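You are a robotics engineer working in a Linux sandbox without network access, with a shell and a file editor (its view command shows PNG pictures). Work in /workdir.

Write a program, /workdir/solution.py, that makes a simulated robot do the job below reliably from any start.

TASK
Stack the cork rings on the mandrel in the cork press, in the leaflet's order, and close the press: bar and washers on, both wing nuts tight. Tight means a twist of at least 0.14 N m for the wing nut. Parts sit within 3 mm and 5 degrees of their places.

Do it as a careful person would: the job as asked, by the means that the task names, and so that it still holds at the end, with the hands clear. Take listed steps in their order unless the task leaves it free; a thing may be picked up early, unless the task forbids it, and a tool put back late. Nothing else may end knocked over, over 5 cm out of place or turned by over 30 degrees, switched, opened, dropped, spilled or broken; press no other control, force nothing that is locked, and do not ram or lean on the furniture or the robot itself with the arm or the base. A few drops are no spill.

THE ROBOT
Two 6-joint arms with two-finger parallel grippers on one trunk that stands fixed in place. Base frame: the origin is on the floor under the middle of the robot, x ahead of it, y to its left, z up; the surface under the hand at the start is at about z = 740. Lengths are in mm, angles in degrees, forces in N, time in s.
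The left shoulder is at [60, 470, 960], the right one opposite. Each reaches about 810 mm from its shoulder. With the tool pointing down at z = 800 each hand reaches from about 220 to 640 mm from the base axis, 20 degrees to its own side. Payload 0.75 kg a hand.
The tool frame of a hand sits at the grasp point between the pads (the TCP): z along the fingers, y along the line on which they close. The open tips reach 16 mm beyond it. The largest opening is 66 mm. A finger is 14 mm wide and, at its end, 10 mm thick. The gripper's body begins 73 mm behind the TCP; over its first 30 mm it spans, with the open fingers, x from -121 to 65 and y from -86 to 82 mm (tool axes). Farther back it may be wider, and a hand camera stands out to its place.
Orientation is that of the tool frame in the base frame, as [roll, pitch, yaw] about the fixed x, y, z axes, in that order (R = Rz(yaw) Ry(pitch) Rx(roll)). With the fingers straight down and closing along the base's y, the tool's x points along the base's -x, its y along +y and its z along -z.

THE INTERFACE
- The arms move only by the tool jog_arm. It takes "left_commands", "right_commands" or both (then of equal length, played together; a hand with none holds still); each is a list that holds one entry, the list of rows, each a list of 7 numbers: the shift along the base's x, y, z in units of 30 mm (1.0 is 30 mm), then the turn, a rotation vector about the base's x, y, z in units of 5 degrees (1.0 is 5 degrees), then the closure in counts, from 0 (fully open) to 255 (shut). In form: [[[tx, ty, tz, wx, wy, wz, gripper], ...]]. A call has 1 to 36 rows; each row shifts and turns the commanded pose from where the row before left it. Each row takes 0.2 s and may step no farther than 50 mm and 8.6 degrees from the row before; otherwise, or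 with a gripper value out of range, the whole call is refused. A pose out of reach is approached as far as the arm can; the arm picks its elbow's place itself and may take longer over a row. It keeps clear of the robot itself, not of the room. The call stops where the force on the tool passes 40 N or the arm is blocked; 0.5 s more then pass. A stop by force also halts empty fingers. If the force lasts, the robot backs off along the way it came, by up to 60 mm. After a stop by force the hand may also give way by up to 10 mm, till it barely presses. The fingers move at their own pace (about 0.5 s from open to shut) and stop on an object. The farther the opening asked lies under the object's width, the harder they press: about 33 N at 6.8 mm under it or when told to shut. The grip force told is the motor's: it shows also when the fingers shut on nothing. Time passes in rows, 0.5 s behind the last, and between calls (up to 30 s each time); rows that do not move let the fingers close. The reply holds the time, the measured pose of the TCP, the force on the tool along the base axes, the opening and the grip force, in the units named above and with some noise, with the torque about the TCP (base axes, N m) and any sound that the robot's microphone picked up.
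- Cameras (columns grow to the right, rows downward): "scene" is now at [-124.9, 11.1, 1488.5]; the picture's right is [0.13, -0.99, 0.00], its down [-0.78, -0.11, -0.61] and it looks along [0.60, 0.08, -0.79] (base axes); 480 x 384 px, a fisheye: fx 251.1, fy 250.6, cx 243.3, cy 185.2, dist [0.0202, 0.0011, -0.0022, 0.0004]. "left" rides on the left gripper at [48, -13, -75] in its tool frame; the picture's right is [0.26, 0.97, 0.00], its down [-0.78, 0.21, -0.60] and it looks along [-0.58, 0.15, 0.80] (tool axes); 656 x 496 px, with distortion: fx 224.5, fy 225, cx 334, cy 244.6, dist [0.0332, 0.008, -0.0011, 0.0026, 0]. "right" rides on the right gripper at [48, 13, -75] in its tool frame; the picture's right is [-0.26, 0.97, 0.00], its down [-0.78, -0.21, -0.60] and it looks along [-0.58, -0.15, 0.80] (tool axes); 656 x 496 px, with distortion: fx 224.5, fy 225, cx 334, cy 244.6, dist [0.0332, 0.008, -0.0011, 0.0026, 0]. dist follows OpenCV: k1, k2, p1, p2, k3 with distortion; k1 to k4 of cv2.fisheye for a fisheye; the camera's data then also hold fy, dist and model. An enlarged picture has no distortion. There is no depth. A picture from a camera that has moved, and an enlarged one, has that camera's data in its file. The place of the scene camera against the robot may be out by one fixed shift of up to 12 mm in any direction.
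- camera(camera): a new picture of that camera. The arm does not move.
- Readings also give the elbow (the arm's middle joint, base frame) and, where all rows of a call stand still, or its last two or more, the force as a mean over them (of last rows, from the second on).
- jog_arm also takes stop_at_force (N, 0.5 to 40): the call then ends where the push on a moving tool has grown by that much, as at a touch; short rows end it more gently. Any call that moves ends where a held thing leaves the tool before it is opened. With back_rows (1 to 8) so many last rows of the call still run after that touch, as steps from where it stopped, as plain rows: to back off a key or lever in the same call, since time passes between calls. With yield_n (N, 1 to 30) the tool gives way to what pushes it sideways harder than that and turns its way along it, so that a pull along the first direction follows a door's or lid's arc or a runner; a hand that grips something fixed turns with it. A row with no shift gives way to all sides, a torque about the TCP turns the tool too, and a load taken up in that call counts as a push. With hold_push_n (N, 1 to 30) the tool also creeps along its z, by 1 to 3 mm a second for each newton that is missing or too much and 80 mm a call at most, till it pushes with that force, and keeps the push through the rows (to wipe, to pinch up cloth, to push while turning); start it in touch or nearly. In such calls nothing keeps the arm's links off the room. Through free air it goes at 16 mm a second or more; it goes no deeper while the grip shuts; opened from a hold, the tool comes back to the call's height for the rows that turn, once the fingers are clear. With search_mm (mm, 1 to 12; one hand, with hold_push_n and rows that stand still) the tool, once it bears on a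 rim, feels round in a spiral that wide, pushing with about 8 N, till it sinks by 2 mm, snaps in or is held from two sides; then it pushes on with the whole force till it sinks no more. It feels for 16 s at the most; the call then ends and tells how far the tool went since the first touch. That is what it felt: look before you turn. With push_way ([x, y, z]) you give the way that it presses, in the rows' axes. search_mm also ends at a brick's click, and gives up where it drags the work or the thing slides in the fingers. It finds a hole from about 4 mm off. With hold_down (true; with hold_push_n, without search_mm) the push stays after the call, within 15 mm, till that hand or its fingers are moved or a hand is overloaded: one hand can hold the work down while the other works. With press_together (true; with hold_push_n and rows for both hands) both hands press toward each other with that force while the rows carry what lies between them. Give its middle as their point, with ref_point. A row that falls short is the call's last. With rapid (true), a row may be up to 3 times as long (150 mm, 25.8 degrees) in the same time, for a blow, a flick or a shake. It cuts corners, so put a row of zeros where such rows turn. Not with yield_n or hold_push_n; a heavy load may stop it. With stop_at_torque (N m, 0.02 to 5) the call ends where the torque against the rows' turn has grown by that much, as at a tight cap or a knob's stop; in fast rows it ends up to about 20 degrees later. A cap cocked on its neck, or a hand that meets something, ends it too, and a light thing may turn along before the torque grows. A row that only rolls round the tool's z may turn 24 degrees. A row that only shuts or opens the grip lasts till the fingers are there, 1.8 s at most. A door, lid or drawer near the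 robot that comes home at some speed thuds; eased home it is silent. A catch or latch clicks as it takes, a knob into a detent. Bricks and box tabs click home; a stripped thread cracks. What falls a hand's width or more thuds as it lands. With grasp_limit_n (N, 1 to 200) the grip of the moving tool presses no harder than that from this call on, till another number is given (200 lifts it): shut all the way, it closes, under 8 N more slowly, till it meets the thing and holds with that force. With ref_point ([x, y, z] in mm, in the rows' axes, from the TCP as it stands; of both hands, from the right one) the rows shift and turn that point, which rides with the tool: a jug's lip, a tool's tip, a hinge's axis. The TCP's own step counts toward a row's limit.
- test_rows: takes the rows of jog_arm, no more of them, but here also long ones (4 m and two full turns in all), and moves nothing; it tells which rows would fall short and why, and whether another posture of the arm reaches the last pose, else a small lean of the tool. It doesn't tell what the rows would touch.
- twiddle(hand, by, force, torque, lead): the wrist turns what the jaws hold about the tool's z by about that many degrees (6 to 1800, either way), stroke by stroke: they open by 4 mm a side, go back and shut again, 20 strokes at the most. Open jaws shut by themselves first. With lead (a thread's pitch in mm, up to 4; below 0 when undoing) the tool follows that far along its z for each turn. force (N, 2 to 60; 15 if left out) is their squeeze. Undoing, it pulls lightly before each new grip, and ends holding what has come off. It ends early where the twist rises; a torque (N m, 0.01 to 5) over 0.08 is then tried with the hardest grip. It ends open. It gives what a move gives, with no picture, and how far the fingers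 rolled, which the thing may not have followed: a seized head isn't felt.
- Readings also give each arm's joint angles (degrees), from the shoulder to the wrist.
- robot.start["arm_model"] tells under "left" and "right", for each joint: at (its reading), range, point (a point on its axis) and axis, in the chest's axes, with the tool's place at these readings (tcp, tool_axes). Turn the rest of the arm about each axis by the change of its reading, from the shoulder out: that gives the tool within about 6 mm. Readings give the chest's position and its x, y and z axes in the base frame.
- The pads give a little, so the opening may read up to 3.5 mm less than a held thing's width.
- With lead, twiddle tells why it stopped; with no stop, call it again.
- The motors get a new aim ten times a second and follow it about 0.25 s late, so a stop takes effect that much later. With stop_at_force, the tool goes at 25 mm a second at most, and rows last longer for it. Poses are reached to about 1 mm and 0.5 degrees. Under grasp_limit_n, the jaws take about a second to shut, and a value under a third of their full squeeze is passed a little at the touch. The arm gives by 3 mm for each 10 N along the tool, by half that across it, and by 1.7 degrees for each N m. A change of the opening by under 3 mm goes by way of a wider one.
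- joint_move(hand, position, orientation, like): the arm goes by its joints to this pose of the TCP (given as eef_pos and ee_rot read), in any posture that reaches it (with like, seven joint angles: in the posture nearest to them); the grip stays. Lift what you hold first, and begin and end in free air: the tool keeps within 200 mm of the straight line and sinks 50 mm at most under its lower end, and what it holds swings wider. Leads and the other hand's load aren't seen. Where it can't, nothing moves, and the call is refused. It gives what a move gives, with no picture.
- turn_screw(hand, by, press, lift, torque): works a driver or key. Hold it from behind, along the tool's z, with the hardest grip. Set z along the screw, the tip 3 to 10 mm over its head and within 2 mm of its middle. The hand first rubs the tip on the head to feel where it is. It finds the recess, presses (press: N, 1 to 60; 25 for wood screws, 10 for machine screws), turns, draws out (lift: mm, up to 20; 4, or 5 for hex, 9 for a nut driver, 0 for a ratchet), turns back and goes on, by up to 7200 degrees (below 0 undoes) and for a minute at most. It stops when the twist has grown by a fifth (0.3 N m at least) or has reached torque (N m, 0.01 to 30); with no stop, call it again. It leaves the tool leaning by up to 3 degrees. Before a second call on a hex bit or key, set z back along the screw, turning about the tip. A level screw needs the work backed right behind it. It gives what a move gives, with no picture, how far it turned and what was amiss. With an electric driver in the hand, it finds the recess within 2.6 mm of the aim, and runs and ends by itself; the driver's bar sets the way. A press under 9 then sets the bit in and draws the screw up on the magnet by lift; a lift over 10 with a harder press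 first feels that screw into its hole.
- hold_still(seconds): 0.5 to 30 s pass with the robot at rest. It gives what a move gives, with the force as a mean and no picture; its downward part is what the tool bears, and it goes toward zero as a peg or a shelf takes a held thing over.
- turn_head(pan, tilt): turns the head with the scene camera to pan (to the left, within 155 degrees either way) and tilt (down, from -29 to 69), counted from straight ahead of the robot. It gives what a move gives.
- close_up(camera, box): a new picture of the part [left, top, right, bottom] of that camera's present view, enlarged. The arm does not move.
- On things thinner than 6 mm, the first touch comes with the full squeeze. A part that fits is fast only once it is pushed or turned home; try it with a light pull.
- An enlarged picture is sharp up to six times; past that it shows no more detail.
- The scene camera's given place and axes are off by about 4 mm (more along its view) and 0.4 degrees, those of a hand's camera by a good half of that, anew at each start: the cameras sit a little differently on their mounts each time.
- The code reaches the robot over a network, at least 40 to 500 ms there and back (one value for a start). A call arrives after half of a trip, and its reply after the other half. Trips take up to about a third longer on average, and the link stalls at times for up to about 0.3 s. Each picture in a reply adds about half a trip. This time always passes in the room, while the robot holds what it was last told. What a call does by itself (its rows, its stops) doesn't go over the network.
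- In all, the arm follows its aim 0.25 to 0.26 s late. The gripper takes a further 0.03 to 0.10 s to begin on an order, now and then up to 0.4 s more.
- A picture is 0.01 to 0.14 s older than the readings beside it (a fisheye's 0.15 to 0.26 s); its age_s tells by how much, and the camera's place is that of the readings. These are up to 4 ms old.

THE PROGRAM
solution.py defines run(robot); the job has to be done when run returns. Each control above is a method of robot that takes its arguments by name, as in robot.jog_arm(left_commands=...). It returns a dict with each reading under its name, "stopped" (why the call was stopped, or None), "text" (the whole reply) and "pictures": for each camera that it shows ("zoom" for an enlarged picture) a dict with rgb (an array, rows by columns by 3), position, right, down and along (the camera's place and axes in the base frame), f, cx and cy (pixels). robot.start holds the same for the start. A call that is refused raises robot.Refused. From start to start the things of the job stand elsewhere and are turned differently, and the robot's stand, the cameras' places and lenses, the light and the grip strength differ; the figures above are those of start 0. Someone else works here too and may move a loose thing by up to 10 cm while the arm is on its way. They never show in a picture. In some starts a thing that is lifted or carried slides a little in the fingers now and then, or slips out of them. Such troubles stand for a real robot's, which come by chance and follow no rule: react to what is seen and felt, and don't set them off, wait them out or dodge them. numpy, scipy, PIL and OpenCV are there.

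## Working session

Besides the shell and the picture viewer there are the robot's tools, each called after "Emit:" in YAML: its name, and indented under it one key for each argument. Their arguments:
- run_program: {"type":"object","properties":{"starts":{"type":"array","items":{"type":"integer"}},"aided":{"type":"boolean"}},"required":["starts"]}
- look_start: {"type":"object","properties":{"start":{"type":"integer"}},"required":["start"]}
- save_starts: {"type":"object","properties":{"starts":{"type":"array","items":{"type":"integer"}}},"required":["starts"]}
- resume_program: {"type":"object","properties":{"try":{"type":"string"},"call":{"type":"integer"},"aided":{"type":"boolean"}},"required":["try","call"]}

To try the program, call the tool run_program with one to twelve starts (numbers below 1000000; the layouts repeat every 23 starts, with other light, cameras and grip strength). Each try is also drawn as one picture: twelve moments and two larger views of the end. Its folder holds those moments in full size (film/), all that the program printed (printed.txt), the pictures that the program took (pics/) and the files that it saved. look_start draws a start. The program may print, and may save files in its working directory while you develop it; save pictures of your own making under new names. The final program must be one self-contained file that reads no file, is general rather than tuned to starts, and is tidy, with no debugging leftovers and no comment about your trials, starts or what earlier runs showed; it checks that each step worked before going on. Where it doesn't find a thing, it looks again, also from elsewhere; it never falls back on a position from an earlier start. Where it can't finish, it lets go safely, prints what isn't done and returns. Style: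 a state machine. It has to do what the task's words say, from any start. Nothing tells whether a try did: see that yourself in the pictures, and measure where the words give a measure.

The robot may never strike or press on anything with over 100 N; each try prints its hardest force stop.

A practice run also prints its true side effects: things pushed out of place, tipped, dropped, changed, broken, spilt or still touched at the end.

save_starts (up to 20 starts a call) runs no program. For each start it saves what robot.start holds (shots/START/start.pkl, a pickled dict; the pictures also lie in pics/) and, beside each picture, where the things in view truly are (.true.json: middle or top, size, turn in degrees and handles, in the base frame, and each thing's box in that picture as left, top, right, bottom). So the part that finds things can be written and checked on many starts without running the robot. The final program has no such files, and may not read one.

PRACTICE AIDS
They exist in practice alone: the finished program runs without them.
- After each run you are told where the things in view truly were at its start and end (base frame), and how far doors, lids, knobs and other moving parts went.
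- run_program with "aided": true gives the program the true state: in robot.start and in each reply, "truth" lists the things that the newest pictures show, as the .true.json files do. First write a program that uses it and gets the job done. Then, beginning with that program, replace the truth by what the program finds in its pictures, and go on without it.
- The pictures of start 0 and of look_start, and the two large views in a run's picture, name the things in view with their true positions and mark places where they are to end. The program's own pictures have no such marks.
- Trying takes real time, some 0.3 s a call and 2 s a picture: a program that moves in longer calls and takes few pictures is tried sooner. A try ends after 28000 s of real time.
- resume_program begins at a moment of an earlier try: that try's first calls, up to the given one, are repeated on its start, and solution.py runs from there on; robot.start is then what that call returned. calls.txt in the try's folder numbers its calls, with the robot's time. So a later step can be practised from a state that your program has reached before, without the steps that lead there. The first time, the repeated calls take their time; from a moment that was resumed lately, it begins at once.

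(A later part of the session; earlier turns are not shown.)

View /workdir/pics/a.png

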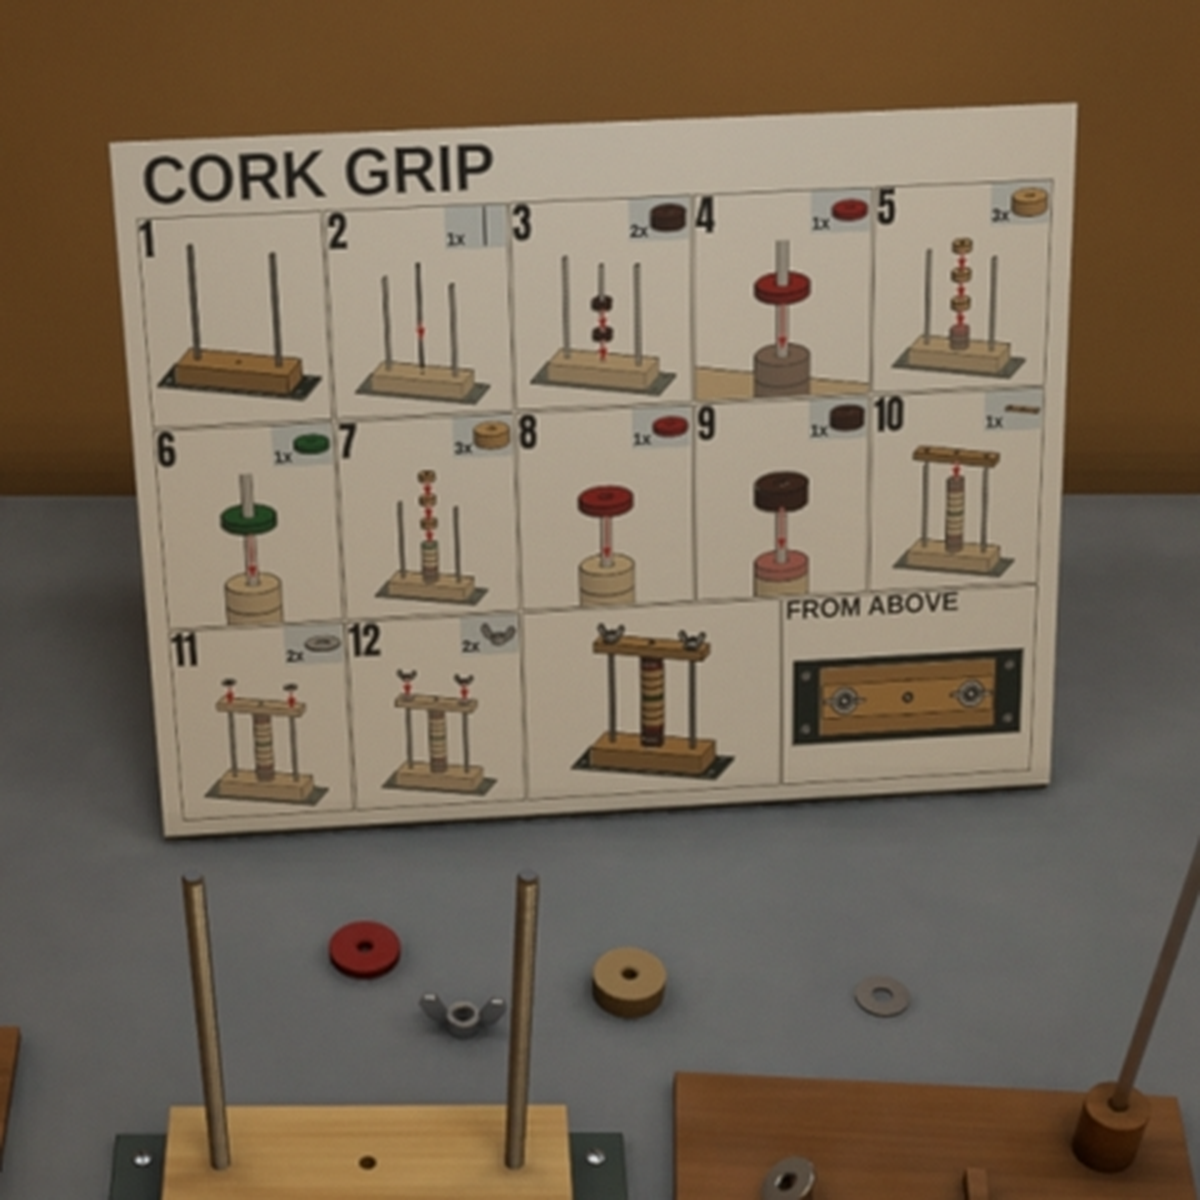

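View /workdir/pics/b.png

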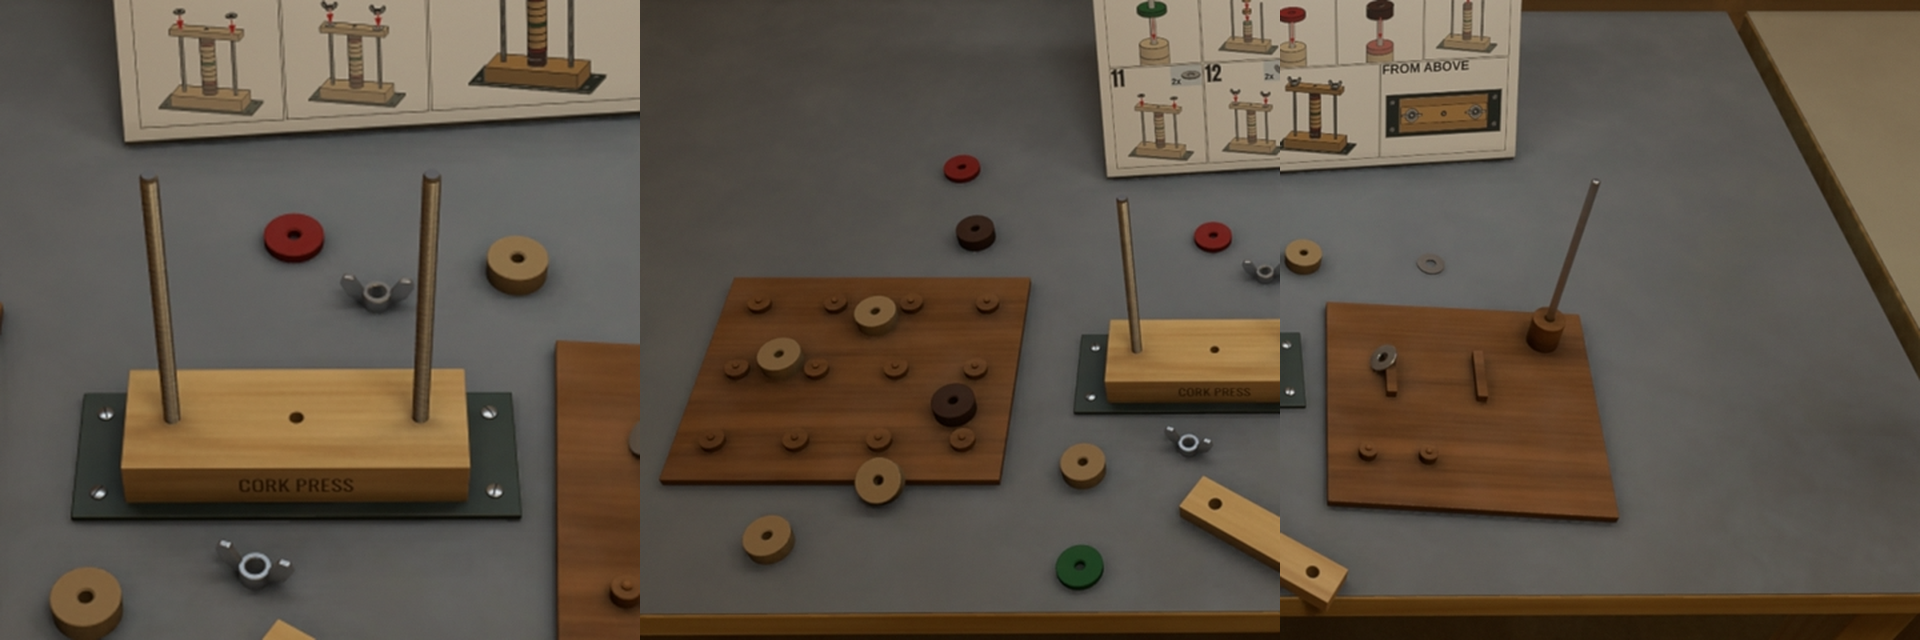

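```bash
cd /workdir; cat > solution.py <<'EOF'
import numpy as np, pickle, cv2
def proj(p,P):
    d=np.asarray(P,float)-p['position']; x,y,z=d@p['right'],d@p['down'],d@p['along']
    r=np.hypot(x,y); th=np.arctan2(r,z); k=p['dist']
    td=th*(1+k[0]*th**2+k[1]*th**4+k[2]*th**6+k[3]*th**8)
    return p['cx']+p['f']*td*x/r, p['cy']+p['fy']*td*y/r
def run(robot):
    s=robot.start
    tl=np.array([150,700,1100.]); tr=np.array([150,-700,1100.])
    mid=[np.array([320,520,1100.]),np.array([320,-520,1100.])]
    n=14
    dl=mid[0]-np.array(s['left_eef_pos']); dr=mid[1]-np.array(s['right_eef_pos'])
    L=[list(dl/n/30)+[0,0,0,0]]*n+[list((tl-mid[0])/8/30)+[0,0,0,0]]*8
    R=[list(dr/n/30)+[0,0,0,0]]*n+[list((tr-mid[1])/8/30)+[0,0,0,0]]*8
    r=robot.jog_arm(left_commands=[L], right_commands=[R])
    r=robot.turn_head(pan=0,tilt=48)
    r=robot.camera(camera='scene'); p=r['pictures']['scene']
    out=[s,r]
    cen=np.mean([t['centre'] for t in r['truth'] if 'ring' in t['name']],0)[1]-190
    for x in (350,620):
        for y in (-400,-140,120,380):
            u,v=proj(p,[x,cen+y+30,750])
            r=robot.close_up(camera='scene',box=[int(u-42),int(v-42),int(u+42),int(v+42)]); out.append(r)
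    u,v=proj(p,[800,cen-20,850])
    r=robot.close_up(camera='scene',box=[int(u-70),int(v-70),int(u+70),int(v+70)]); out.append(r)
    pickle.dump(out,open('out.pkl','wb'))
EOF
```

```text
(no output)
```

Emit:
run_program:
  starts: [0,1,2,3,4,5,6,7,8,9,10,11]
  aided: true

```text
start 0: the program ran to its end; ended at 8 s after 12 calls; force stops 0; side effects: none; picture: runs/005_start0/film.png
truly, at the start (base frame, mm): burl cork ring middle [622.0, 222.0, 746.0], turned -25.0 degrees; burl cork ring middle [436.0, 211.0, 754.0], turned -26.0 degrees; trim cork ring middle [620.0, 23.0, 743.0], turned 71.0 degrees; plain cork ring middle [480.0, 349.0, 754.0], turned -119.0 degrees; plain cork ring middle [328.0, 322.0, 746.0], turned 160.0 degrees; plain cork ring middle [387.0, 113.0, 746.0], turned 162.0 degrees; trim cork ring middle [307.0, 109.0, 743.0], turned 124.0 degrees; plain cork ring middle [523.0, 285.0, 754.0], turned 92.0 degrees; plain cork ring middle [370.0, 253.0, 753.0], turned 113.0 degrees; plain cork ring middle [596.0, -93.0, 746.0], turned 133.0 degrees; trim cork ring middle [706.0, 246.0, 743.0], turned 91.0 degrees; burl cork ring middle [513.0, 499.0, 746.0], turned 70.0 degrees; steel mandrel middle [499.0, -281.0, 836.0], turned 86.0 degrees; press bar middle [319.0, -30.0, 747.0], turned 57.0 degrees; wide washer middle [475.0, -148.0, 756.0], turned -42.0 degrees; wide washer middle [593.0, -204.0, 741.0], turned -34.0 degrees
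truly, at the end (base frame, mm): burl cork ring middle [622.0, 222.0, 746.0], turned -25.0 degrees; burl cork ring middle [436.0, 211.0, 754.0], turned -26.0 degrees; trim cork ring middle [620.0, 23.0, 743.0], turned 71.0 degrees; plain cork ring middle [480.0, 349.0, 754.0], turned -119.0 degrees; plain cork ring middle [328.0, 322.0, 746.0], turned 160.0 degrees; plain cork ring middle [387.0, 113.0, 746.0], turned 162.0 degrees; trim cork ring middle [307.0, 109.0, 743.0], turned 124.0 degrees; plain cork ring middle [523.0, 285.0, 754.0], turned 92.0 degrees; plain cork ring middle [370.0, 253.0, 753.0], turned 113.0 degrees; plain cork ring middle [596.0, -93.0, 746.0], turned 133.0 degrees; trim cork ring middle [706.0, 246.0, 743.0], turned 91.0 degrees; burl cork ring middle [513.0, 499.0, 746.0], turned 70.0 degrees; steel mandrel middle [499.0, -281.0, 836.0], turned 86.0 degrees; press bar middle [319.0, -30.0, 747.0], turned 57.0 degrees; wide washer middle [475.0, -148.0, 756.0], turned -42.0 degrees; wide washer middle [593.0, -204.0, 741.0], turned -34.0 degrees

start 1: the program ran to its end; ended at 11 s after 12 calls; force stops 0; side effects: none; picture: runs/005_start1/film.png
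truly, at the start (base frame, mm): burl cork ring middle [591.0, 445.0, 746.0], turned -141.0 degrees; burl cork ring middle [327.0, 75.0, 746.0], turned 105.0 degrees; trim cork ring middle [318.0, 133.0, 743.0], turned -108.0 degrees; plain cork ring middle [270.0, 236.0, 746.0], turned -123.0 degrees; plain cork ring middle [461.0, 520.0, 746.0], turned 109.0 degrees; plain cork ring middle [340.0, 275.0, 757.0], turned -125.0 degrees; trim cork ring middle [514.0, 100.0, 743.0], turned 40.0 degrees; plain cork ring middle [424.0, 126.0, 750.0], turned -13.0 degrees; plain cork ring middle [552.0, 176.0, 746.0], turned 104.0 degrees; plain cork ring middle [319.0, 469.0, 746.0], turned -150.0 degrees; trim cork ring middle [569.0, 304.0, 743.0], turned -55.0 degrees; burl cork ring middle [474.0, 390.0, 758.0], turned 86.0 degrees; steel mandrel middle [460.0, -324.0, 836.0], turned 97.0 degrees; press bar middle [504.0, -145.0, 752.0], turned 47.0 degrees; wide washer middle [385.0, -373.0, 746.0], turned -90.0 degrees; wide washer middle [333.0, -96.0, 741.0], turned 90.0 degrees
truly, at the end (base frame, mm): burl cork ring middle [591.0, 445.0, 746.0], turned -141.0 degrees; burl cork ring middle [327.0, 75.0, 746.0], turned 105.0 degrees; trim cork ring middle [318.0, 133.0, 743.0], turned -108.0 degrees; plain cork ring middle [270.0, 236.0, 746.0], turned -123.0 degrees; plain cork ring middle [461.0, 520.0, 746.0], turned 109.0 degrees; plain cork ring middle [340.0, 275.0, 757.0], turned -125.0 degrees; trim cork ring middle [514.0, 100.0, 743.0], turned 40.0 degrees; plain cork ring middle [424.0, 126.0, 750.0], turned -13.0 degrees; plain cork ring middle [552.0, 176.0, 746.0], turned 104.0 degrees; plain cork ring middle [319.0, 469.0, 746.0], turned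 -150.0 degrees; trim cork ring middle [569.0, 304.0, 743.0], turned -55.0 degrees; burl cork ring middle [474.0, 390.0, 758.0], turned 86.0 degrees; steel mandrel middle [460.0, -324.0, 836.0], turned 97.0 degrees; press bar middle [504.0, -145.0, 752.0], turned 47.0 degrees; wing nut middle [514.0, -59.0, 749.0], turned -87.0 degrees

start 2: the program ran to its end; ended at 7 s after 12 calls; force stops 0; side effects: none; picture: runs/005_start2/film.png
truly, at the start (base frame, mm): burl cork ring middle [477.0, 408.0, 754.0], turned -107.0 degrees; burl cork ring middle [463.0, 485.0, 746.0], turned 22.0 degrees; trim cork ring middle [625.0, 294.0, 743.0], turned -129.0 degrees; plain cork ring middle [356.0, 138.0, 746.0], turned -16.0 degrees; plain cork ring middle [339.0, 55.0, 746.0], turned 179.0 degrees; plain cork ring middle [402.0, 242.0, 758.0], turned 161.0 degrees; trim cork ring middle [621.0, 140.0, 743.0], turned 16.0 degrees; plain cork ring middle [367.0, 305.0, 751.0], turned -4.0 degrees; plain cork ring middle [411.0, -68.0, 746.0], turned 48.0 degrees; plain cork ring middle [576.0, 70.0, 746.0], turned -133.0 degrees; trim cork ring middle [488.0, 135.0, 746.0], turned -29.0 degrees; burl cork ring middle [448.0, 182.0, 754.0], turned 168.0 degrees; steel mandrel middle [537.0, -306.0, 836.0], turned 91.0 degrees; press bar middle [420.0, -238.0, 760.0], turned -110.0 degrees; wide washer middle [607.0, -257.0, 741.0], turned 155.0 degrees; wide washer middle [401.0, 27.0, 741.0], turned 37.0 degrees
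truly, at the end (base frame, mm): burl cork ring middle [477.0, 408.0, 754.0], turned -107.0 degrees; burl cork ring middle [463.0, 485.0, 746.0], turned 22.0 degrees; trim cork ring middle [625.0, 294.0, 743.0], turned -129.0 degrees; plain cork ring middle [356.0, 138.0, 746.0], turned -16.0 degrees; plain cork ring middle [339.0, 55.0, 746.0], turned 179.0 degrees; plain cork ring middle [402.0, 242.0, 758.0], turned 161.0 degrees; trim cork ring middle [621.0, 140.0, 743.0], turned 16.0 degrees; plain cork ring middle [367.0, 305.0, 751.0], turned -4.0 degrees; plain cork ring middle [411.0, -68.0, 746.0], turned 48.0 degrees; plain cork ring middle [576.0, 70.0, 746.0], turned -133.0 degrees; trim cork ring middle [488.0, 135.0, 746.0], turned -29.0 degrees; burl cork ring middle [448.0, 182.0, 754.0], turned 168.0 degrees; steel mandrel middle [537.0, -306.0, 836.0], turned 91.0 degrees; press bar middle [420.0, -238.0, 760.0], turned -110.0 degrees; wide washer middle [607.0, -257.0, 741.0], turned 155.0 degrees; wide washer middle [401.0, 27.0, 741.0], turned 37.0 degrees

start 3: the program ran to its end; ended at 8 s after 12 calls; force stops 0; side effects: none; picture: runs/005_start3/film.png
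truly, at the start (base frame, mm): burl cork ring middle [270.0, 284.0, 746.0], turned 37.0 degrees; burl cork ring middle [327.0, 403.0, 746.0], turned 67.0 degrees; trim cork ring middle [394.0, 183.0, 751.0], turned 144.0 degrees; plain cork ring middle [460.0, 155.0, 754.0], turned 91.0 degrees; plain cork ring middle [550.0, 66.0, 746.0], turned -17.0 degrees; plain cork ring middle [327.0, 41.0, 746.0], turned -174.0 degrees; trim cork ring middle [533.0, 127.0, 748.0], turned -138.0 degrees; plain cork ring middle [623.0, 373.0, 746.0], turned -112.0 degrees; plain cork ring middle [269.0, 60.0, 746.0], turned -109.0 degrees; plain cork ring middle [594.0, 247.0, 746.0], turned 85.0 degrees; trim cork ring middle [472.0, 42.0, 746.0], turned -105.0 degrees; burl cork ring middle [274.0, 220.0, 746.0], turned 112.0 degrees; steel mandrel middle [512.0, -360.0, 836.0], turned 93.0 degrees; press bar middle [523.0, -463.0, 747.0], turned -28.0 degrees; wide washer middle [288.0, -60.0, 741.0], turned 60.0 degrees; wide washer middle [423.0, -417.0, 741.0], turned 20.0 degrees
truly, at the end (base frame, mm): burl cork ring middle [270.0, 284.0, 746.0], turned 37.0 degrees; burl cork ring middle [327.0, 403.0, 746.0], turned 67.0 degrees; trim cork ring middle [394.0, 183.0, 751.0], turned 144.0 degrees; plain cork ring middle [460.0, 155.0, 754.0], turned 91.0 degrees; plain cork ring middle [550.0, 66.0, 746.0], turned -17.0 degrees; plain cork ring middle [327.0, 41.0, 746.0], turned -174.0 degrees; trim cork ring middle [533.0, 127.0, 748.0], turned -138.0 degrees; plain cork ring middle [623.0, 373.0, 746.0], turned -112.0 degrees; plain cork ring middle [269.0, 60.0, 746.0], turned -109.0 degrees; plain cork ring middle [594.0, 247.0, 746.0], turned 85.0 degrees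; trim cork ring middle [472.0, 42.0, 746.0], turned -105.0 degrees; burl cork ring middle [274.0, 220.0, 746.0], turned 112.0 degrees; steel mandrel middle [512.0, -360.0, 836.0], turned 93.0 degrees; press bar middle [523.0, -463.0, 747.0], turned -28.0 degrees; wide washer middle [288.0, -60.0, 741.0], turned 60.0 degrees; wing nut middle [517.0, -147.0, 749.0], turned 160.0 degrees

start 4: the program ran to its end; ended at 10 s after 12 calls; force stops 0; side effects: none; picture: runs/005_start4/film.png
truly, at the start (base frame, mm): burl cork ring middle [654.0, 352.0, 746.0], turned -68.0 degrees; burl cork ring middle [501.0, 353.0, 754.0], turned 20.0 degrees; trim cork ring middle [419.0, 50.0, 743.0], turned 2.0 degrees; plain cork ring middle [715.0, 290.0, 746.0], turned 90.0 degrees; plain cork ring middle [418.0, -53.0, 746.0], turned -157.0 degrees; plain cork ring middle [620.0, 49.0, 746.0], turned 74.0 degrees; trim cork ring middle [506.0, 97.0, 743.0], turned 127.0 degrees; plain cork ring middle [418.0, 340.0, 751.0], turned -16.0 degrees; plain cork ring middle [511.0, 295.0, 754.0], turned 47.0 degrees; plain cork ring middle [366.0, 229.0, 746.0], turned 160.0 degrees; trim cork ring middle [401.0, 397.0, 743.0], turned -16.0 degrees; burl cork ring middle [545.0, 432.0, 746.0], turned -83.0 degrees; steel mandrel middle [617.0, -380.0, 836.0], turned 92.0 degrees; press bar middle [469.0, -485.0, 747.0], turned -56.0 degrees; wide washer middle [540.0, -151.0, 741.0], turned 41.0 degrees; wide washer middle [423.0, 14.0, 741.0], turned -5.0 degrees
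truly, at the end (base frame, mm): burl cork ring middle [654.0, 352.0, 746.0], turned -68.0 degrees; burl cork ring middle [501.0, 353.0, 754.0], turned 20.0 degrees; trim cork ring middle [419.0, 50.0, 743.0], turned 2.0 degrees; plain cork ring middle [715.0, 290.0, 746.0], turned 90.0 degrees; plain cork ring middle [418.0, -53.0, 746.0], turned -157.0 degrees; plain cork ring middle [620.0, 49.0, 746.0], turned 74.0 degrees; trim cork ring middle [506.0, 97.0, 743.0], turned 127.0 degrees; plain cork ring middle [418.0, 340.0, 751.0], turned -16.0 degrees; plain cork ring middle [511.0, 295.0, 754.0], turned 47.0 degrees; plain cork ring middle [366.0, 229.0, 746.0], turned 160.0 degrees; trim cork ring middle [401.0, 397.0, 743.0], turned -16.0 degrees; burl cork ring middle [545.0, 432.0, 746.0], turned -83.0 degrees; steel mandrel middle [617.0, -380.0, 836.0], turned 92.0 degrees; press bar middle [469.0, -485.0, 747.0], turned -56.0 degrees; wide washer middle [540.0, -151.0, 741.0], turned 41.0 degrees; wide washer middle [423.0, 14.0, 741.0], turned -5.0 degrees

start 5: the program ran to its end; ended at 10 s after 12 calls; force stops 0; side effects: none; picture: runs/005_start5/film.png
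truly, at the start (base frame, mm): burl cork ring middle [463.0, 49.0, 746.0], turned -115.0 degrees; burl cork ring middle [640.0, 82.0, 746.0], turned 14.0 degrees; trim cork ring middle [379.0, 225.0, 751.0], turned 124.0 degrees; plain cork ring middle [319.0, 279.0, 746.0], turned -167.0 degrees; plain cork ring middle [433.0, 404.0, 746.0], turned -63.0 degrees; plain cork ring middle [611.0, 189.0, 746.0], turned -68.0 degrees; trim cork ring middle [335.0, -25.0, 743.0], turned -132.0 degrees; plain cork ring middle [405.0, 4.0, 746.0], turned -154.0 degrees; plain cork ring middle [352.0, -118.0, 746.0], turned -76.0 degrees; plain cork ring middle [567.0, -17.0, 746.0], turned -44.0 degrees; trim cork ring middle [516.0, 297.0, 751.0], turned -147.0 degrees; burl cork ring middle [640.0, -124.0, 746.0], turned 91.0 degrees; steel mandrel middle [488.0, -394.0, 836.0], turned 99.0 degrees; press bar middle [372.0, -215.0, 747.0], turned -172.0 degrees; wide washer middle [511.0, -296.0, 746.0], turned -13.0 degrees; wide washer middle [409.0, -510.0, 741.0], turned -43.0 degrees
truly, at the end (base frame, mm): burl cork ring middle [463.0, 49.0, 746.0], turned -115.0 degrees; burl cork ring middle [640.0, 82.0, 746.0], turned 14.0 degrees; trim cork ring middle [379.0, 225.0, 751.0], turned 124.0 degrees; plain cork ring middle [319.0, 279.0, 746.0], turned -167.0 degrees; plain cork ring middle [433.0, 404.0, 746.0], turned -63.0 degrees; plain cork ring middle [611.0, 189.0, 746.0], turned -68.0 degrees; trim cork ring middle [335.0, -25.0, 743.0], turned -132.0 degrees; plain cork ring middle [405.0, 4.0, 746.0], turned -154.0 degrees; plain cork ring middle [352.0, -118.0, 746.0], turned -76.0 degrees; plain cork ring middle [567.0, -17.0, 746.0], turned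 -44.0 degrees; trim cork ring middle [516.0, 297.0, 751.0], turned -147.0 degrees; burl cork ring middle [640.0, -124.0, 746.0], turned 91.0 degrees; steel mandrel middle [488.0, -394.0, 836.0], turned 99.0 degrees; press bar middle [372.0, -215.0, 747.0], turned -172.0 degrees; wide washer middle [511.0, -296.0, 746.0], turned -13.0 degrees; wing nut middle [425.0, -156.0, 749.0], turned -108.0 degrees

start 6: the program ran to its end; ended at 9 s after 12 calls; force stops 1, the hardest at 48 N; side effects: none; picture: runs/005_start6/film.png
truly, at the start (base frame, mm): burl cork ring middle [599.0, 212.0, 746.0], turned 40.0 degrees; burl cork ring middle [340.0, -33.0, 746.0], turned -27.0 degrees; trim cork ring middle [614.0, -111.0, 743.0], turned -81.0 degrees; plain cork ring middle [373.0, 120.0, 759.0], turned 131.0 degrees; plain cork ring middle [285.0, 308.0, 746.0], turned 79.0 degrees; plain cork ring middle [280.0, -206.0, 746.0], turned 74.0 degrees; trim cork ring middle [531.0, -80.0, 743.0], turned 105.0 degrees; plain cork ring middle [529.0, 106.0, 752.0], turned -24.0 degrees; plain cork ring middle [462.0, 173.0, 754.0], turned -45.0 degrees; plain cork ring middle [526.0, -186.0, 746.0], turned -34.0 degrees; trim cork ring middle [271.0, 111.0, 743.0], turned -89.0 degrees; burl cork ring middle [468.0, 69.0, 754.0], turned -69.0 degrees; press bar middle [511.0, -320.0, 755.0], turned 135.0 degrees; wide washer middle [492.0, -257.0, 741.0], turned -125.0 degrees; wing nut middle [275.0, -408.0, 749.0], turned -31.0 degrees; wing nut middle [345.0, -190.0, 749.0], turned -164.0 degrees
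truly, at the end (base frame, mm): burl cork ring middle [599.0, 212.0, 746.0], turned 40.0 degrees; burl cork ring middle [340.0, -33.0, 746.0], turned -27.0 degrees; trim cork ring middle [614.0, -111.0, 743.0], turned -81.0 degrees; plain cork ring middle [373.0, 120.0, 759.0], turned 131.0 degrees; plain cork ring middle [285.0, 308.0, 746.0], turned 79.0 degrees; plain cork ring middle [280.0, -206.0, 746.0], turned 74.0 degrees; trim cork ring middle [531.0, -80.0, 743.0], turned 105.0 degrees; plain cork ring middle [529.0, 106.0, 752.0], turned -24.0 degrees; plain cork ring middle [462.0, 173.0, 754.0], turned -45.0 degrees; plain cork ring middle [526.0, -186.0, 746.0], turned -34.0 degrees; trim cork ring middle [271.0, 111.0, 743.0], turned -89.0 degrees; burl cork ring middle [468.0, 69.0, 754.0], turned -69.0 degrees; steel mandrel middle [491.0, -470.0, 836.0], turned 90.0 degrees; press bar middle [511.0, -320.0, 755.0], turned 135.0 degrees; wide washer middle [492.0, -257.0, 741.0], turned -125.0 degrees; wide washer middle [515.0, -534.0, 741.0], turned 166.0 degrees

start 7: the program ran to its end; ended at 10 s after 12 calls; force stops 0; side effects: none; picture: runs/005_start7/film.png
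truly, at the start (base frame, mm): burl cork ring middle [351.0, 238.0, 760.0], turned -13.0 degrees; burl cork ring middle [482.0, 396.0, 746.0], turned -99.0 degrees; trim cork ring middle [561.0, -7.0, 743.0], turned -12.0 degrees; plain cork ring middle [459.0, 70.0, 746.0], turned 110.0 degrees; plain cork ring middle [281.0, 365.0, 757.0], turned 13.0 degrees; plain cork ring middle [268.0, 37.0, 746.0], turned -119.0 degrees; trim cork ring middle [565.0, 290.0, 743.0], turned -70.0 degrees; plain cork ring middle [324.0, 160.0, 754.0], turned -119.0 degrees; plain cork ring middle [312.0, 421.0, 746.0], turned -153.0 degrees; plain cork ring middle [459.0, 242.0, 751.0], turned -175.0 degrees; trim cork ring middle [421.0, 331.0, 755.0], turned -97.0 degrees; burl cork ring middle [371.0, -139.0, 750.0], turned 110.0 degrees; steel mandrel middle [423.0, -360.0, 836.0], turned 88.0 degrees; press bar middle [488.0, -126.0, 747.0], turned -148.0 degrees; wide washer middle [283.0, 87.0, 741.0], turned 171.0 degrees; wide washer middle [331.0, -146.0, 741.0], turned 22.0 degrees
truly, at the end (base frame, mm): burl cork ring middle [351.0, 238.0, 760.0], turned -13.0 degrees; burl cork ring middle [482.0, 396.0, 746.0], turned -99.0 degrees; trim cork ring middle [561.0, -7.0, 743.0], turned -12.0 degrees; plain cork ring middle [459.0, 70.0, 746.0], turned 110.0 degrees; plain cork ring middle [281.0, 365.0, 757.0], turned 13.0 degrees; plain cork ring middle [268.0, 37.0, 746.0], turned -119.0 degrees; trim cork ring middle [565.0, 290.0, 743.0], turned -70.0 degrees; plain cork ring middle [324.0, 160.0, 754.0], turned -119.0 degrees; plain cork ring middle [312.0, 421.0, 746.0], turned -153.0 degrees; plain cork ring middle [459.0, 242.0, 751.0], turned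 -175.0 degrees; trim cork ring middle [421.0, 331.0, 755.0], turned -97.0 degrees; burl cork ring middle [371.0, -139.0, 750.0], turned 110.0 degrees; steel mandrel middle [423.0, -360.0, 836.0], turned 88.0 degrees; press bar middle [488.0, -126.0, 747.0], turned -148.0 degrees; wide washer middle [331.0, -146.0, 741.0], turned 22.0 degrees

start 8: the program ran to its end; ended at 7 s after 12 calls; force stops 0; side effects: none; picture: runs/005_start8/film.png
truly, at the start (base frame, mm): burl cork ring middle [401.0, 504.0, 746.0], turned -20.0 degrees; burl cork ring middle [461.0, 208.0, 753.0], turned 32.0 degrees; trim cork ring middle [265.0, 146.0, 743.0], turned -80.0 degrees; plain cork ring middle [344.0, 150.0, 746.0], turned -46.0 degrees; plain cork ring middle [600.0, 533.0, 746.0], turned -135.0 degrees; plain cork ring middle [316.0, 70.0, 746.0], turned -93.0 degrees; trim cork ring middle [345.0, 261.0, 754.0], turned 60.0 degrees; plain cork ring middle [289.0, 516.0, 746.0], turned -25.0 degrees; plain cork ring middle [521.0, 70.0, 746.0], turned -48.0 degrees; plain cork ring middle [412.0, 370.0, 754.0], turned -80.0 degrees; trim cork ring middle [519.0, 289.0, 754.0], turned -116.0 degrees; burl cork ring middle [316.0, -1.0, 746.0], turned -79.0 degrees; steel mandrel middle [440.0, -300.0, 836.0], turned 75.0 degrees; press bar middle [567.0, -69.0, 747.0], turned 89.0 degrees; wide washer middle [479.0, 123.0, 741.0], turned -101.0 degrees; wide washer middle [359.0, -222.0, 749.0], turned 18.0 degrees
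truly, at the end (base frame, mm): burl cork ring middle [401.0, 504.0, 746.0], turned -20.0 degrees; burl cork ring middle [461.0, 208.0, 753.0], turned 32.0 degrees; trim cork ring middle [265.0, 146.0, 743.0], turned -80.0 degrees; plain cork ring middle [344.0, 150.0, 746.0], turned -46.0 degrees; plain cork ring middle [600.0, 533.0, 746.0], turned -135.0 degrees; plain cork ring middle [316.0, 70.0, 746.0], turned -93.0 degrees; trim cork ring middle [345.0, 261.0, 754.0], turned 60.0 degrees; plain cork ring middle [289.0, 516.0, 746.0], turned -25.0 degrees; plain cork ring middle [521.0, 70.0, 746.0], turned -48.0 degrees; plain cork ring middle [412.0, 370.0, 754.0], turned -80.0 degrees; trim cork ring middle [519.0, 289.0, 754.0], turned -116.0 degrees; burl cork ring middle [316.0, -1.0, 746.0], turned -79.0 degrees; steel mandrel middle [440.0, -300.0, 836.0], turned 75.0 degrees; press bar middle [567.0, -69.0, 747.0], turned 89.0 degrees; wide washer middle [479.0, 123.0, 741.0], turned -101.0 degrees; wide washer middle [359.0, -222.0, 749.0], turned 18.0 degrees

start 9: the program ran to its end; ended at 10 s after 12 calls; force stops 0; side effects: none; picture: runs/005_start9/film.png
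truly, at the start (base frame, mm): burl cork ring middle [347.0, 198.0, 746.0], turned -117.0 degrees; burl cork ring middle [335.0, 331.0, 746.0], turned 88.0 degrees; trim cork ring middle [322.0, -19.0, 743.0], turned 90.0 degrees; plain cork ring middle [438.0, 476.0, 746.0], turned -112.0 degrees; plain cork ring middle [561.0, 169.0, 752.0], turned -110.0 degrees; plain cork ring middle [575.0, 7.0, 746.0], turned 53.0 degrees; trim cork ring middle [475.0, 421.0, 749.0], turned 166.0 degrees; plain cork ring middle [662.0, 365.0, 746.0], turned 68.0 degrees; plain cork ring middle [386.0, -33.0, 746.0], turned 77.0 degrees; plain cork ring middle [310.0, 55.0, 746.0], turned -3.0 degrees; trim cork ring middle [626.0, 74.0, 743.0], turned 17.0 degrees; burl cork ring middle [643.0, 443.0, 746.0], turned -155.0 degrees; steel mandrel middle [541.0, -366.0, 836.0], turned 92.0 degrees; press bar middle [398.0, -368.0, 755.0], turned 157.0 degrees; wide washer middle [376.0, -109.0, 741.0], turned 110.0 degrees; wide washer middle [589.0, -394.0, 741.0], turned 157.0 degrees
truly, at the end (base frame, mm): burl cork ring middle [347.0, 198.0, 746.0], turned -117.0 degrees; burl cork ring middle [335.0, 331.0, 746.0], turned 88.0 degrees; trim cork ring middle [322.0, -19.0, 743.0], turned 90.0 degrees; plain cork ring middle [438.0, 476.0, 746.0], turned -112.0 degrees; plain cork ring middle [561.0, 169.0, 752.0], turned -110.0 degrees; plain cork ring middle [575.0, 7.0, 746.0], turned 53.0 degrees; trim cork ring middle [475.0, 421.0, 749.0], turned 166.0 degrees; plain cork ring middle [662.0, 365.0, 746.0], turned 68.0 degrees; plain cork ring middle [386.0, -33.0, 746.0], turned 77.0 degrees; plain cork ring middle [310.0, 55.0, 746.0], turned -3.0 degrees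; trim cork ring middle [626.0, 74.0, 743.0], turned 17.0 degrees; steel mandrel middle [541.0, -366.0, 836.0], turned 92.0 degrees; press bar middle [398.0, -368.0, 755.0], turned 157.0 degrees; wide washer middle [376.0, -109.0, 741.0], turned 110.0 degrees; wing nut middle [542.0, -90.0, 749.0], turned -60.0 degrees

start 10: the program ran to its end; ended at 8 s after 12 calls; force stops 0; side effects: none; picture: runs/005_start10/film.png
truly, at the start (base frame, mm): burl cork ring middle [611.0, 255.0, 746.0], turned -120.0 degrees; burl cork ring middle [568.0, 340.0, 746.0], turned 71.0 degrees; trim cork ring middle [531.0, 8.0, 743.0], turned 139.0 degrees; plain cork ring middle [460.0, 169.0, 754.0], turned -18.0 degrees; plain cork ring middle [567.0, 124.0, 746.0], turned -63.0 degrees; plain cork ring middle [509.0, 419.0, 746.0], turned -83.0 degrees; trim cork ring middle [320.0, 235.0, 749.0], turned 42.0 degrees; plain cork ring middle [285.0, 306.0, 746.0], turned -18.0 degrees; plain cork ring middle [471.0, 333.0, 758.0], turned -28.0 degrees; plain cork ring middle [342.0, -98.0, 746.0], turned -95.0 degrees; trim cork ring middle [302.0, 65.0, 743.0], turned 139.0 degrees; burl cork ring middle [327.0, -13.0, 746.0], turned -159.0 degrees; steel mandrel middle [496.0, -358.0, 836.0], turned 90.0 degrees; press bar middle [498.0, -183.0, 756.0], turned -142.0 degrees; wide washer middle [290.0, -151.0, 741.0], turned -63.0 degrees; wing nut middle [279.0, -201.0, 749.0], turned 146.0 degrees
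truly, at the end (base frame, mm): burl cork ring middle [611.0, 255.0, 746.0], turned -120.0 degrees; burl cork ring middle [568.0, 340.0, 746.0], turned 71.0 degrees; trim cork ring middle [531.0, 8.0, 743.0], turned 139.0 degrees; plain cork ring middle [460.0, 169.0, 754.0], turned -18.0 degrees; plain cork ring middle [567.0, 124.0, 746.0], turned -63.0 degrees; plain cork ring middle [509.0, 419.0, 746.0], turned -83.0 degrees; trim cork ring middle [320.0, 235.0, 749.0], turned 42.0 degrees; plain cork ring middle [285.0, 306.0, 746.0], turned -18.0 degrees; plain cork ring middle [471.0, 333.0, 758.0], turned -28.0 degrees; plain cork ring middle [342.0, -98.0, 746.0], turned -95.0 degrees; trim cork ring middle [302.0, 65.0, 743.0], turned 139.0 degrees; burl cork ring middle [327.0, -13.0, 746.0], turned -159.0 degrees; steel mandrel middle [496.0, -358.0, 836.0], turned 90.0 degrees; press bar middle [498.0, -183.0, 756.0], turned -142.0 degrees; wide washer middle [290.0, -151.0, 741.0], turned -63.0 degrees; wing nut middle [279.0, -201.0, 749.0], turned 146.0 degrees

start 11: the program ran to its end; ended at 7 s after 12 calls; force stops 0; side effects: none; picture: runs/005_start11/film.png
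truly, at the start (base frame, mm): burl cork ring middle [333.0, 289.0, 746.0], turned -20.0 degrees; burl cork ring middle [410.0, 487.0, 754.0], turned 71.0 degrees; trim cork ring middle [474.0, 667.0, 743.0], turned -91.0 degrees; plain cork ring middle [342.0, 608.0, 746.0], turned 19.0 degrees; plain cork ring middle [545.0, 213.0, 746.0], turned -64.0 degrees; plain cork ring middle [646.0, 388.0, 746.0], turned -42.0 degrees; trim cork ring middle [475.0, 438.0, 756.0], turned -100.0 degrees; plain cork ring middle [341.0, 712.0, 746.0], turned 95.0 degrees; plain cork ring middle [311.0, 429.0, 746.0], turned 178.0 degrees; plain cork ring middle [580.0, 274.0, 746.0], turned 170.0 degrees; trim cork ring middle [414.0, 637.0, 743.0], turned -37.0 degrees; burl cork ring middle [539.0, 411.0, 754.0], turned -77.0 degrees; steel mandrel middle [534.0, -134.0, 836.0], turned 90.0 degrees; press bar middle [599.0, -46.0, 752.0], turned 136.0 degrees; wide washer middle [419.0, 94.0, 741.0], turned -149.0 degrees; wing nut middle [549.0, -262.0, 749.0], turned -116.0 degrees
truly, at the end (base frame, mm): burl cork ring middle [333.0, 289.0, 746.0], turned -20.0 degrees; burl cork ring middle [410.0, 487.0, 754.0], turned 71.0 degrees; trim cork ring middle [474.0, 667.0, 743.0], turned -91.0 degrees; plain cork ring middle [342.0, 608.0, 746.0], turned 19.0 degrees; plain cork ring middle [545.0, 213.0, 746.0], turned -64.0 degrees; plain cork ring middle [646.0, 388.0, 746.0], turned -42.0 degrees; trim cork ring middle [475.0, 438.0, 756.0], turned -100.0 degrees; plain cork ring middle [341.0, 712.0, 746.0], turned 95.0 degrees; plain cork ring middle [311.0, 429.0, 746.0], turned 178.0 degrees; plain cork ring middle [580.0, 274.0, 746.0], turned 170.0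 degrees; trim cork ring middle [414.0, 637.0, 743.0], turned -37.0 degrees; burl cork ring middle [539.0, 411.0, 754.0], turned -77.0 degrees; steel mandrel middle [534.0, -134.0, 836.0], turned 90.0 degrees; press bar middle [599.0, -46.0, 752.0], turned 136.0 degrees; wide washer middle [605.0, 183.0, 741.0], turned -19.0 degrees; wide washer middle [419.0, 94.0, 741.0], turned -149.0 degrees
```

```bash
cd /workdir; python3 -c "
import pickle, numpy as np, cv2
L=[];S=[]
for s in range(12):
    o=pickle.load(open(f'runs/005_start{s}/out.pkl','rb'))
    L.append(o[-1]['pictures']['zoom']['rgb'][60:400]); S.append(o[1]['pictures']['scene']['rgb'][30:330])
    if s==6: print(o[1]['text'], o[2]['text'])
W=np.vstack([np.hstack(L[i*4:i*4+4]) for i in range(3)]); cv2.imwrite('pics/a.png',W[...,::-1])
W=np.vstack([np.hstack(S[i*4:i*4+4]) for i in range(3)]); cv2.imwrite('pics/b.png',W[...,::-1])
"; cat runs/005_start6/calls.txt | head -3
```

```text
taken 3.93 times; it has an f, cx and cy of its own
1 5.2 s jog_arm
2 6.6 s turn_head
3 6.8 s camera
```

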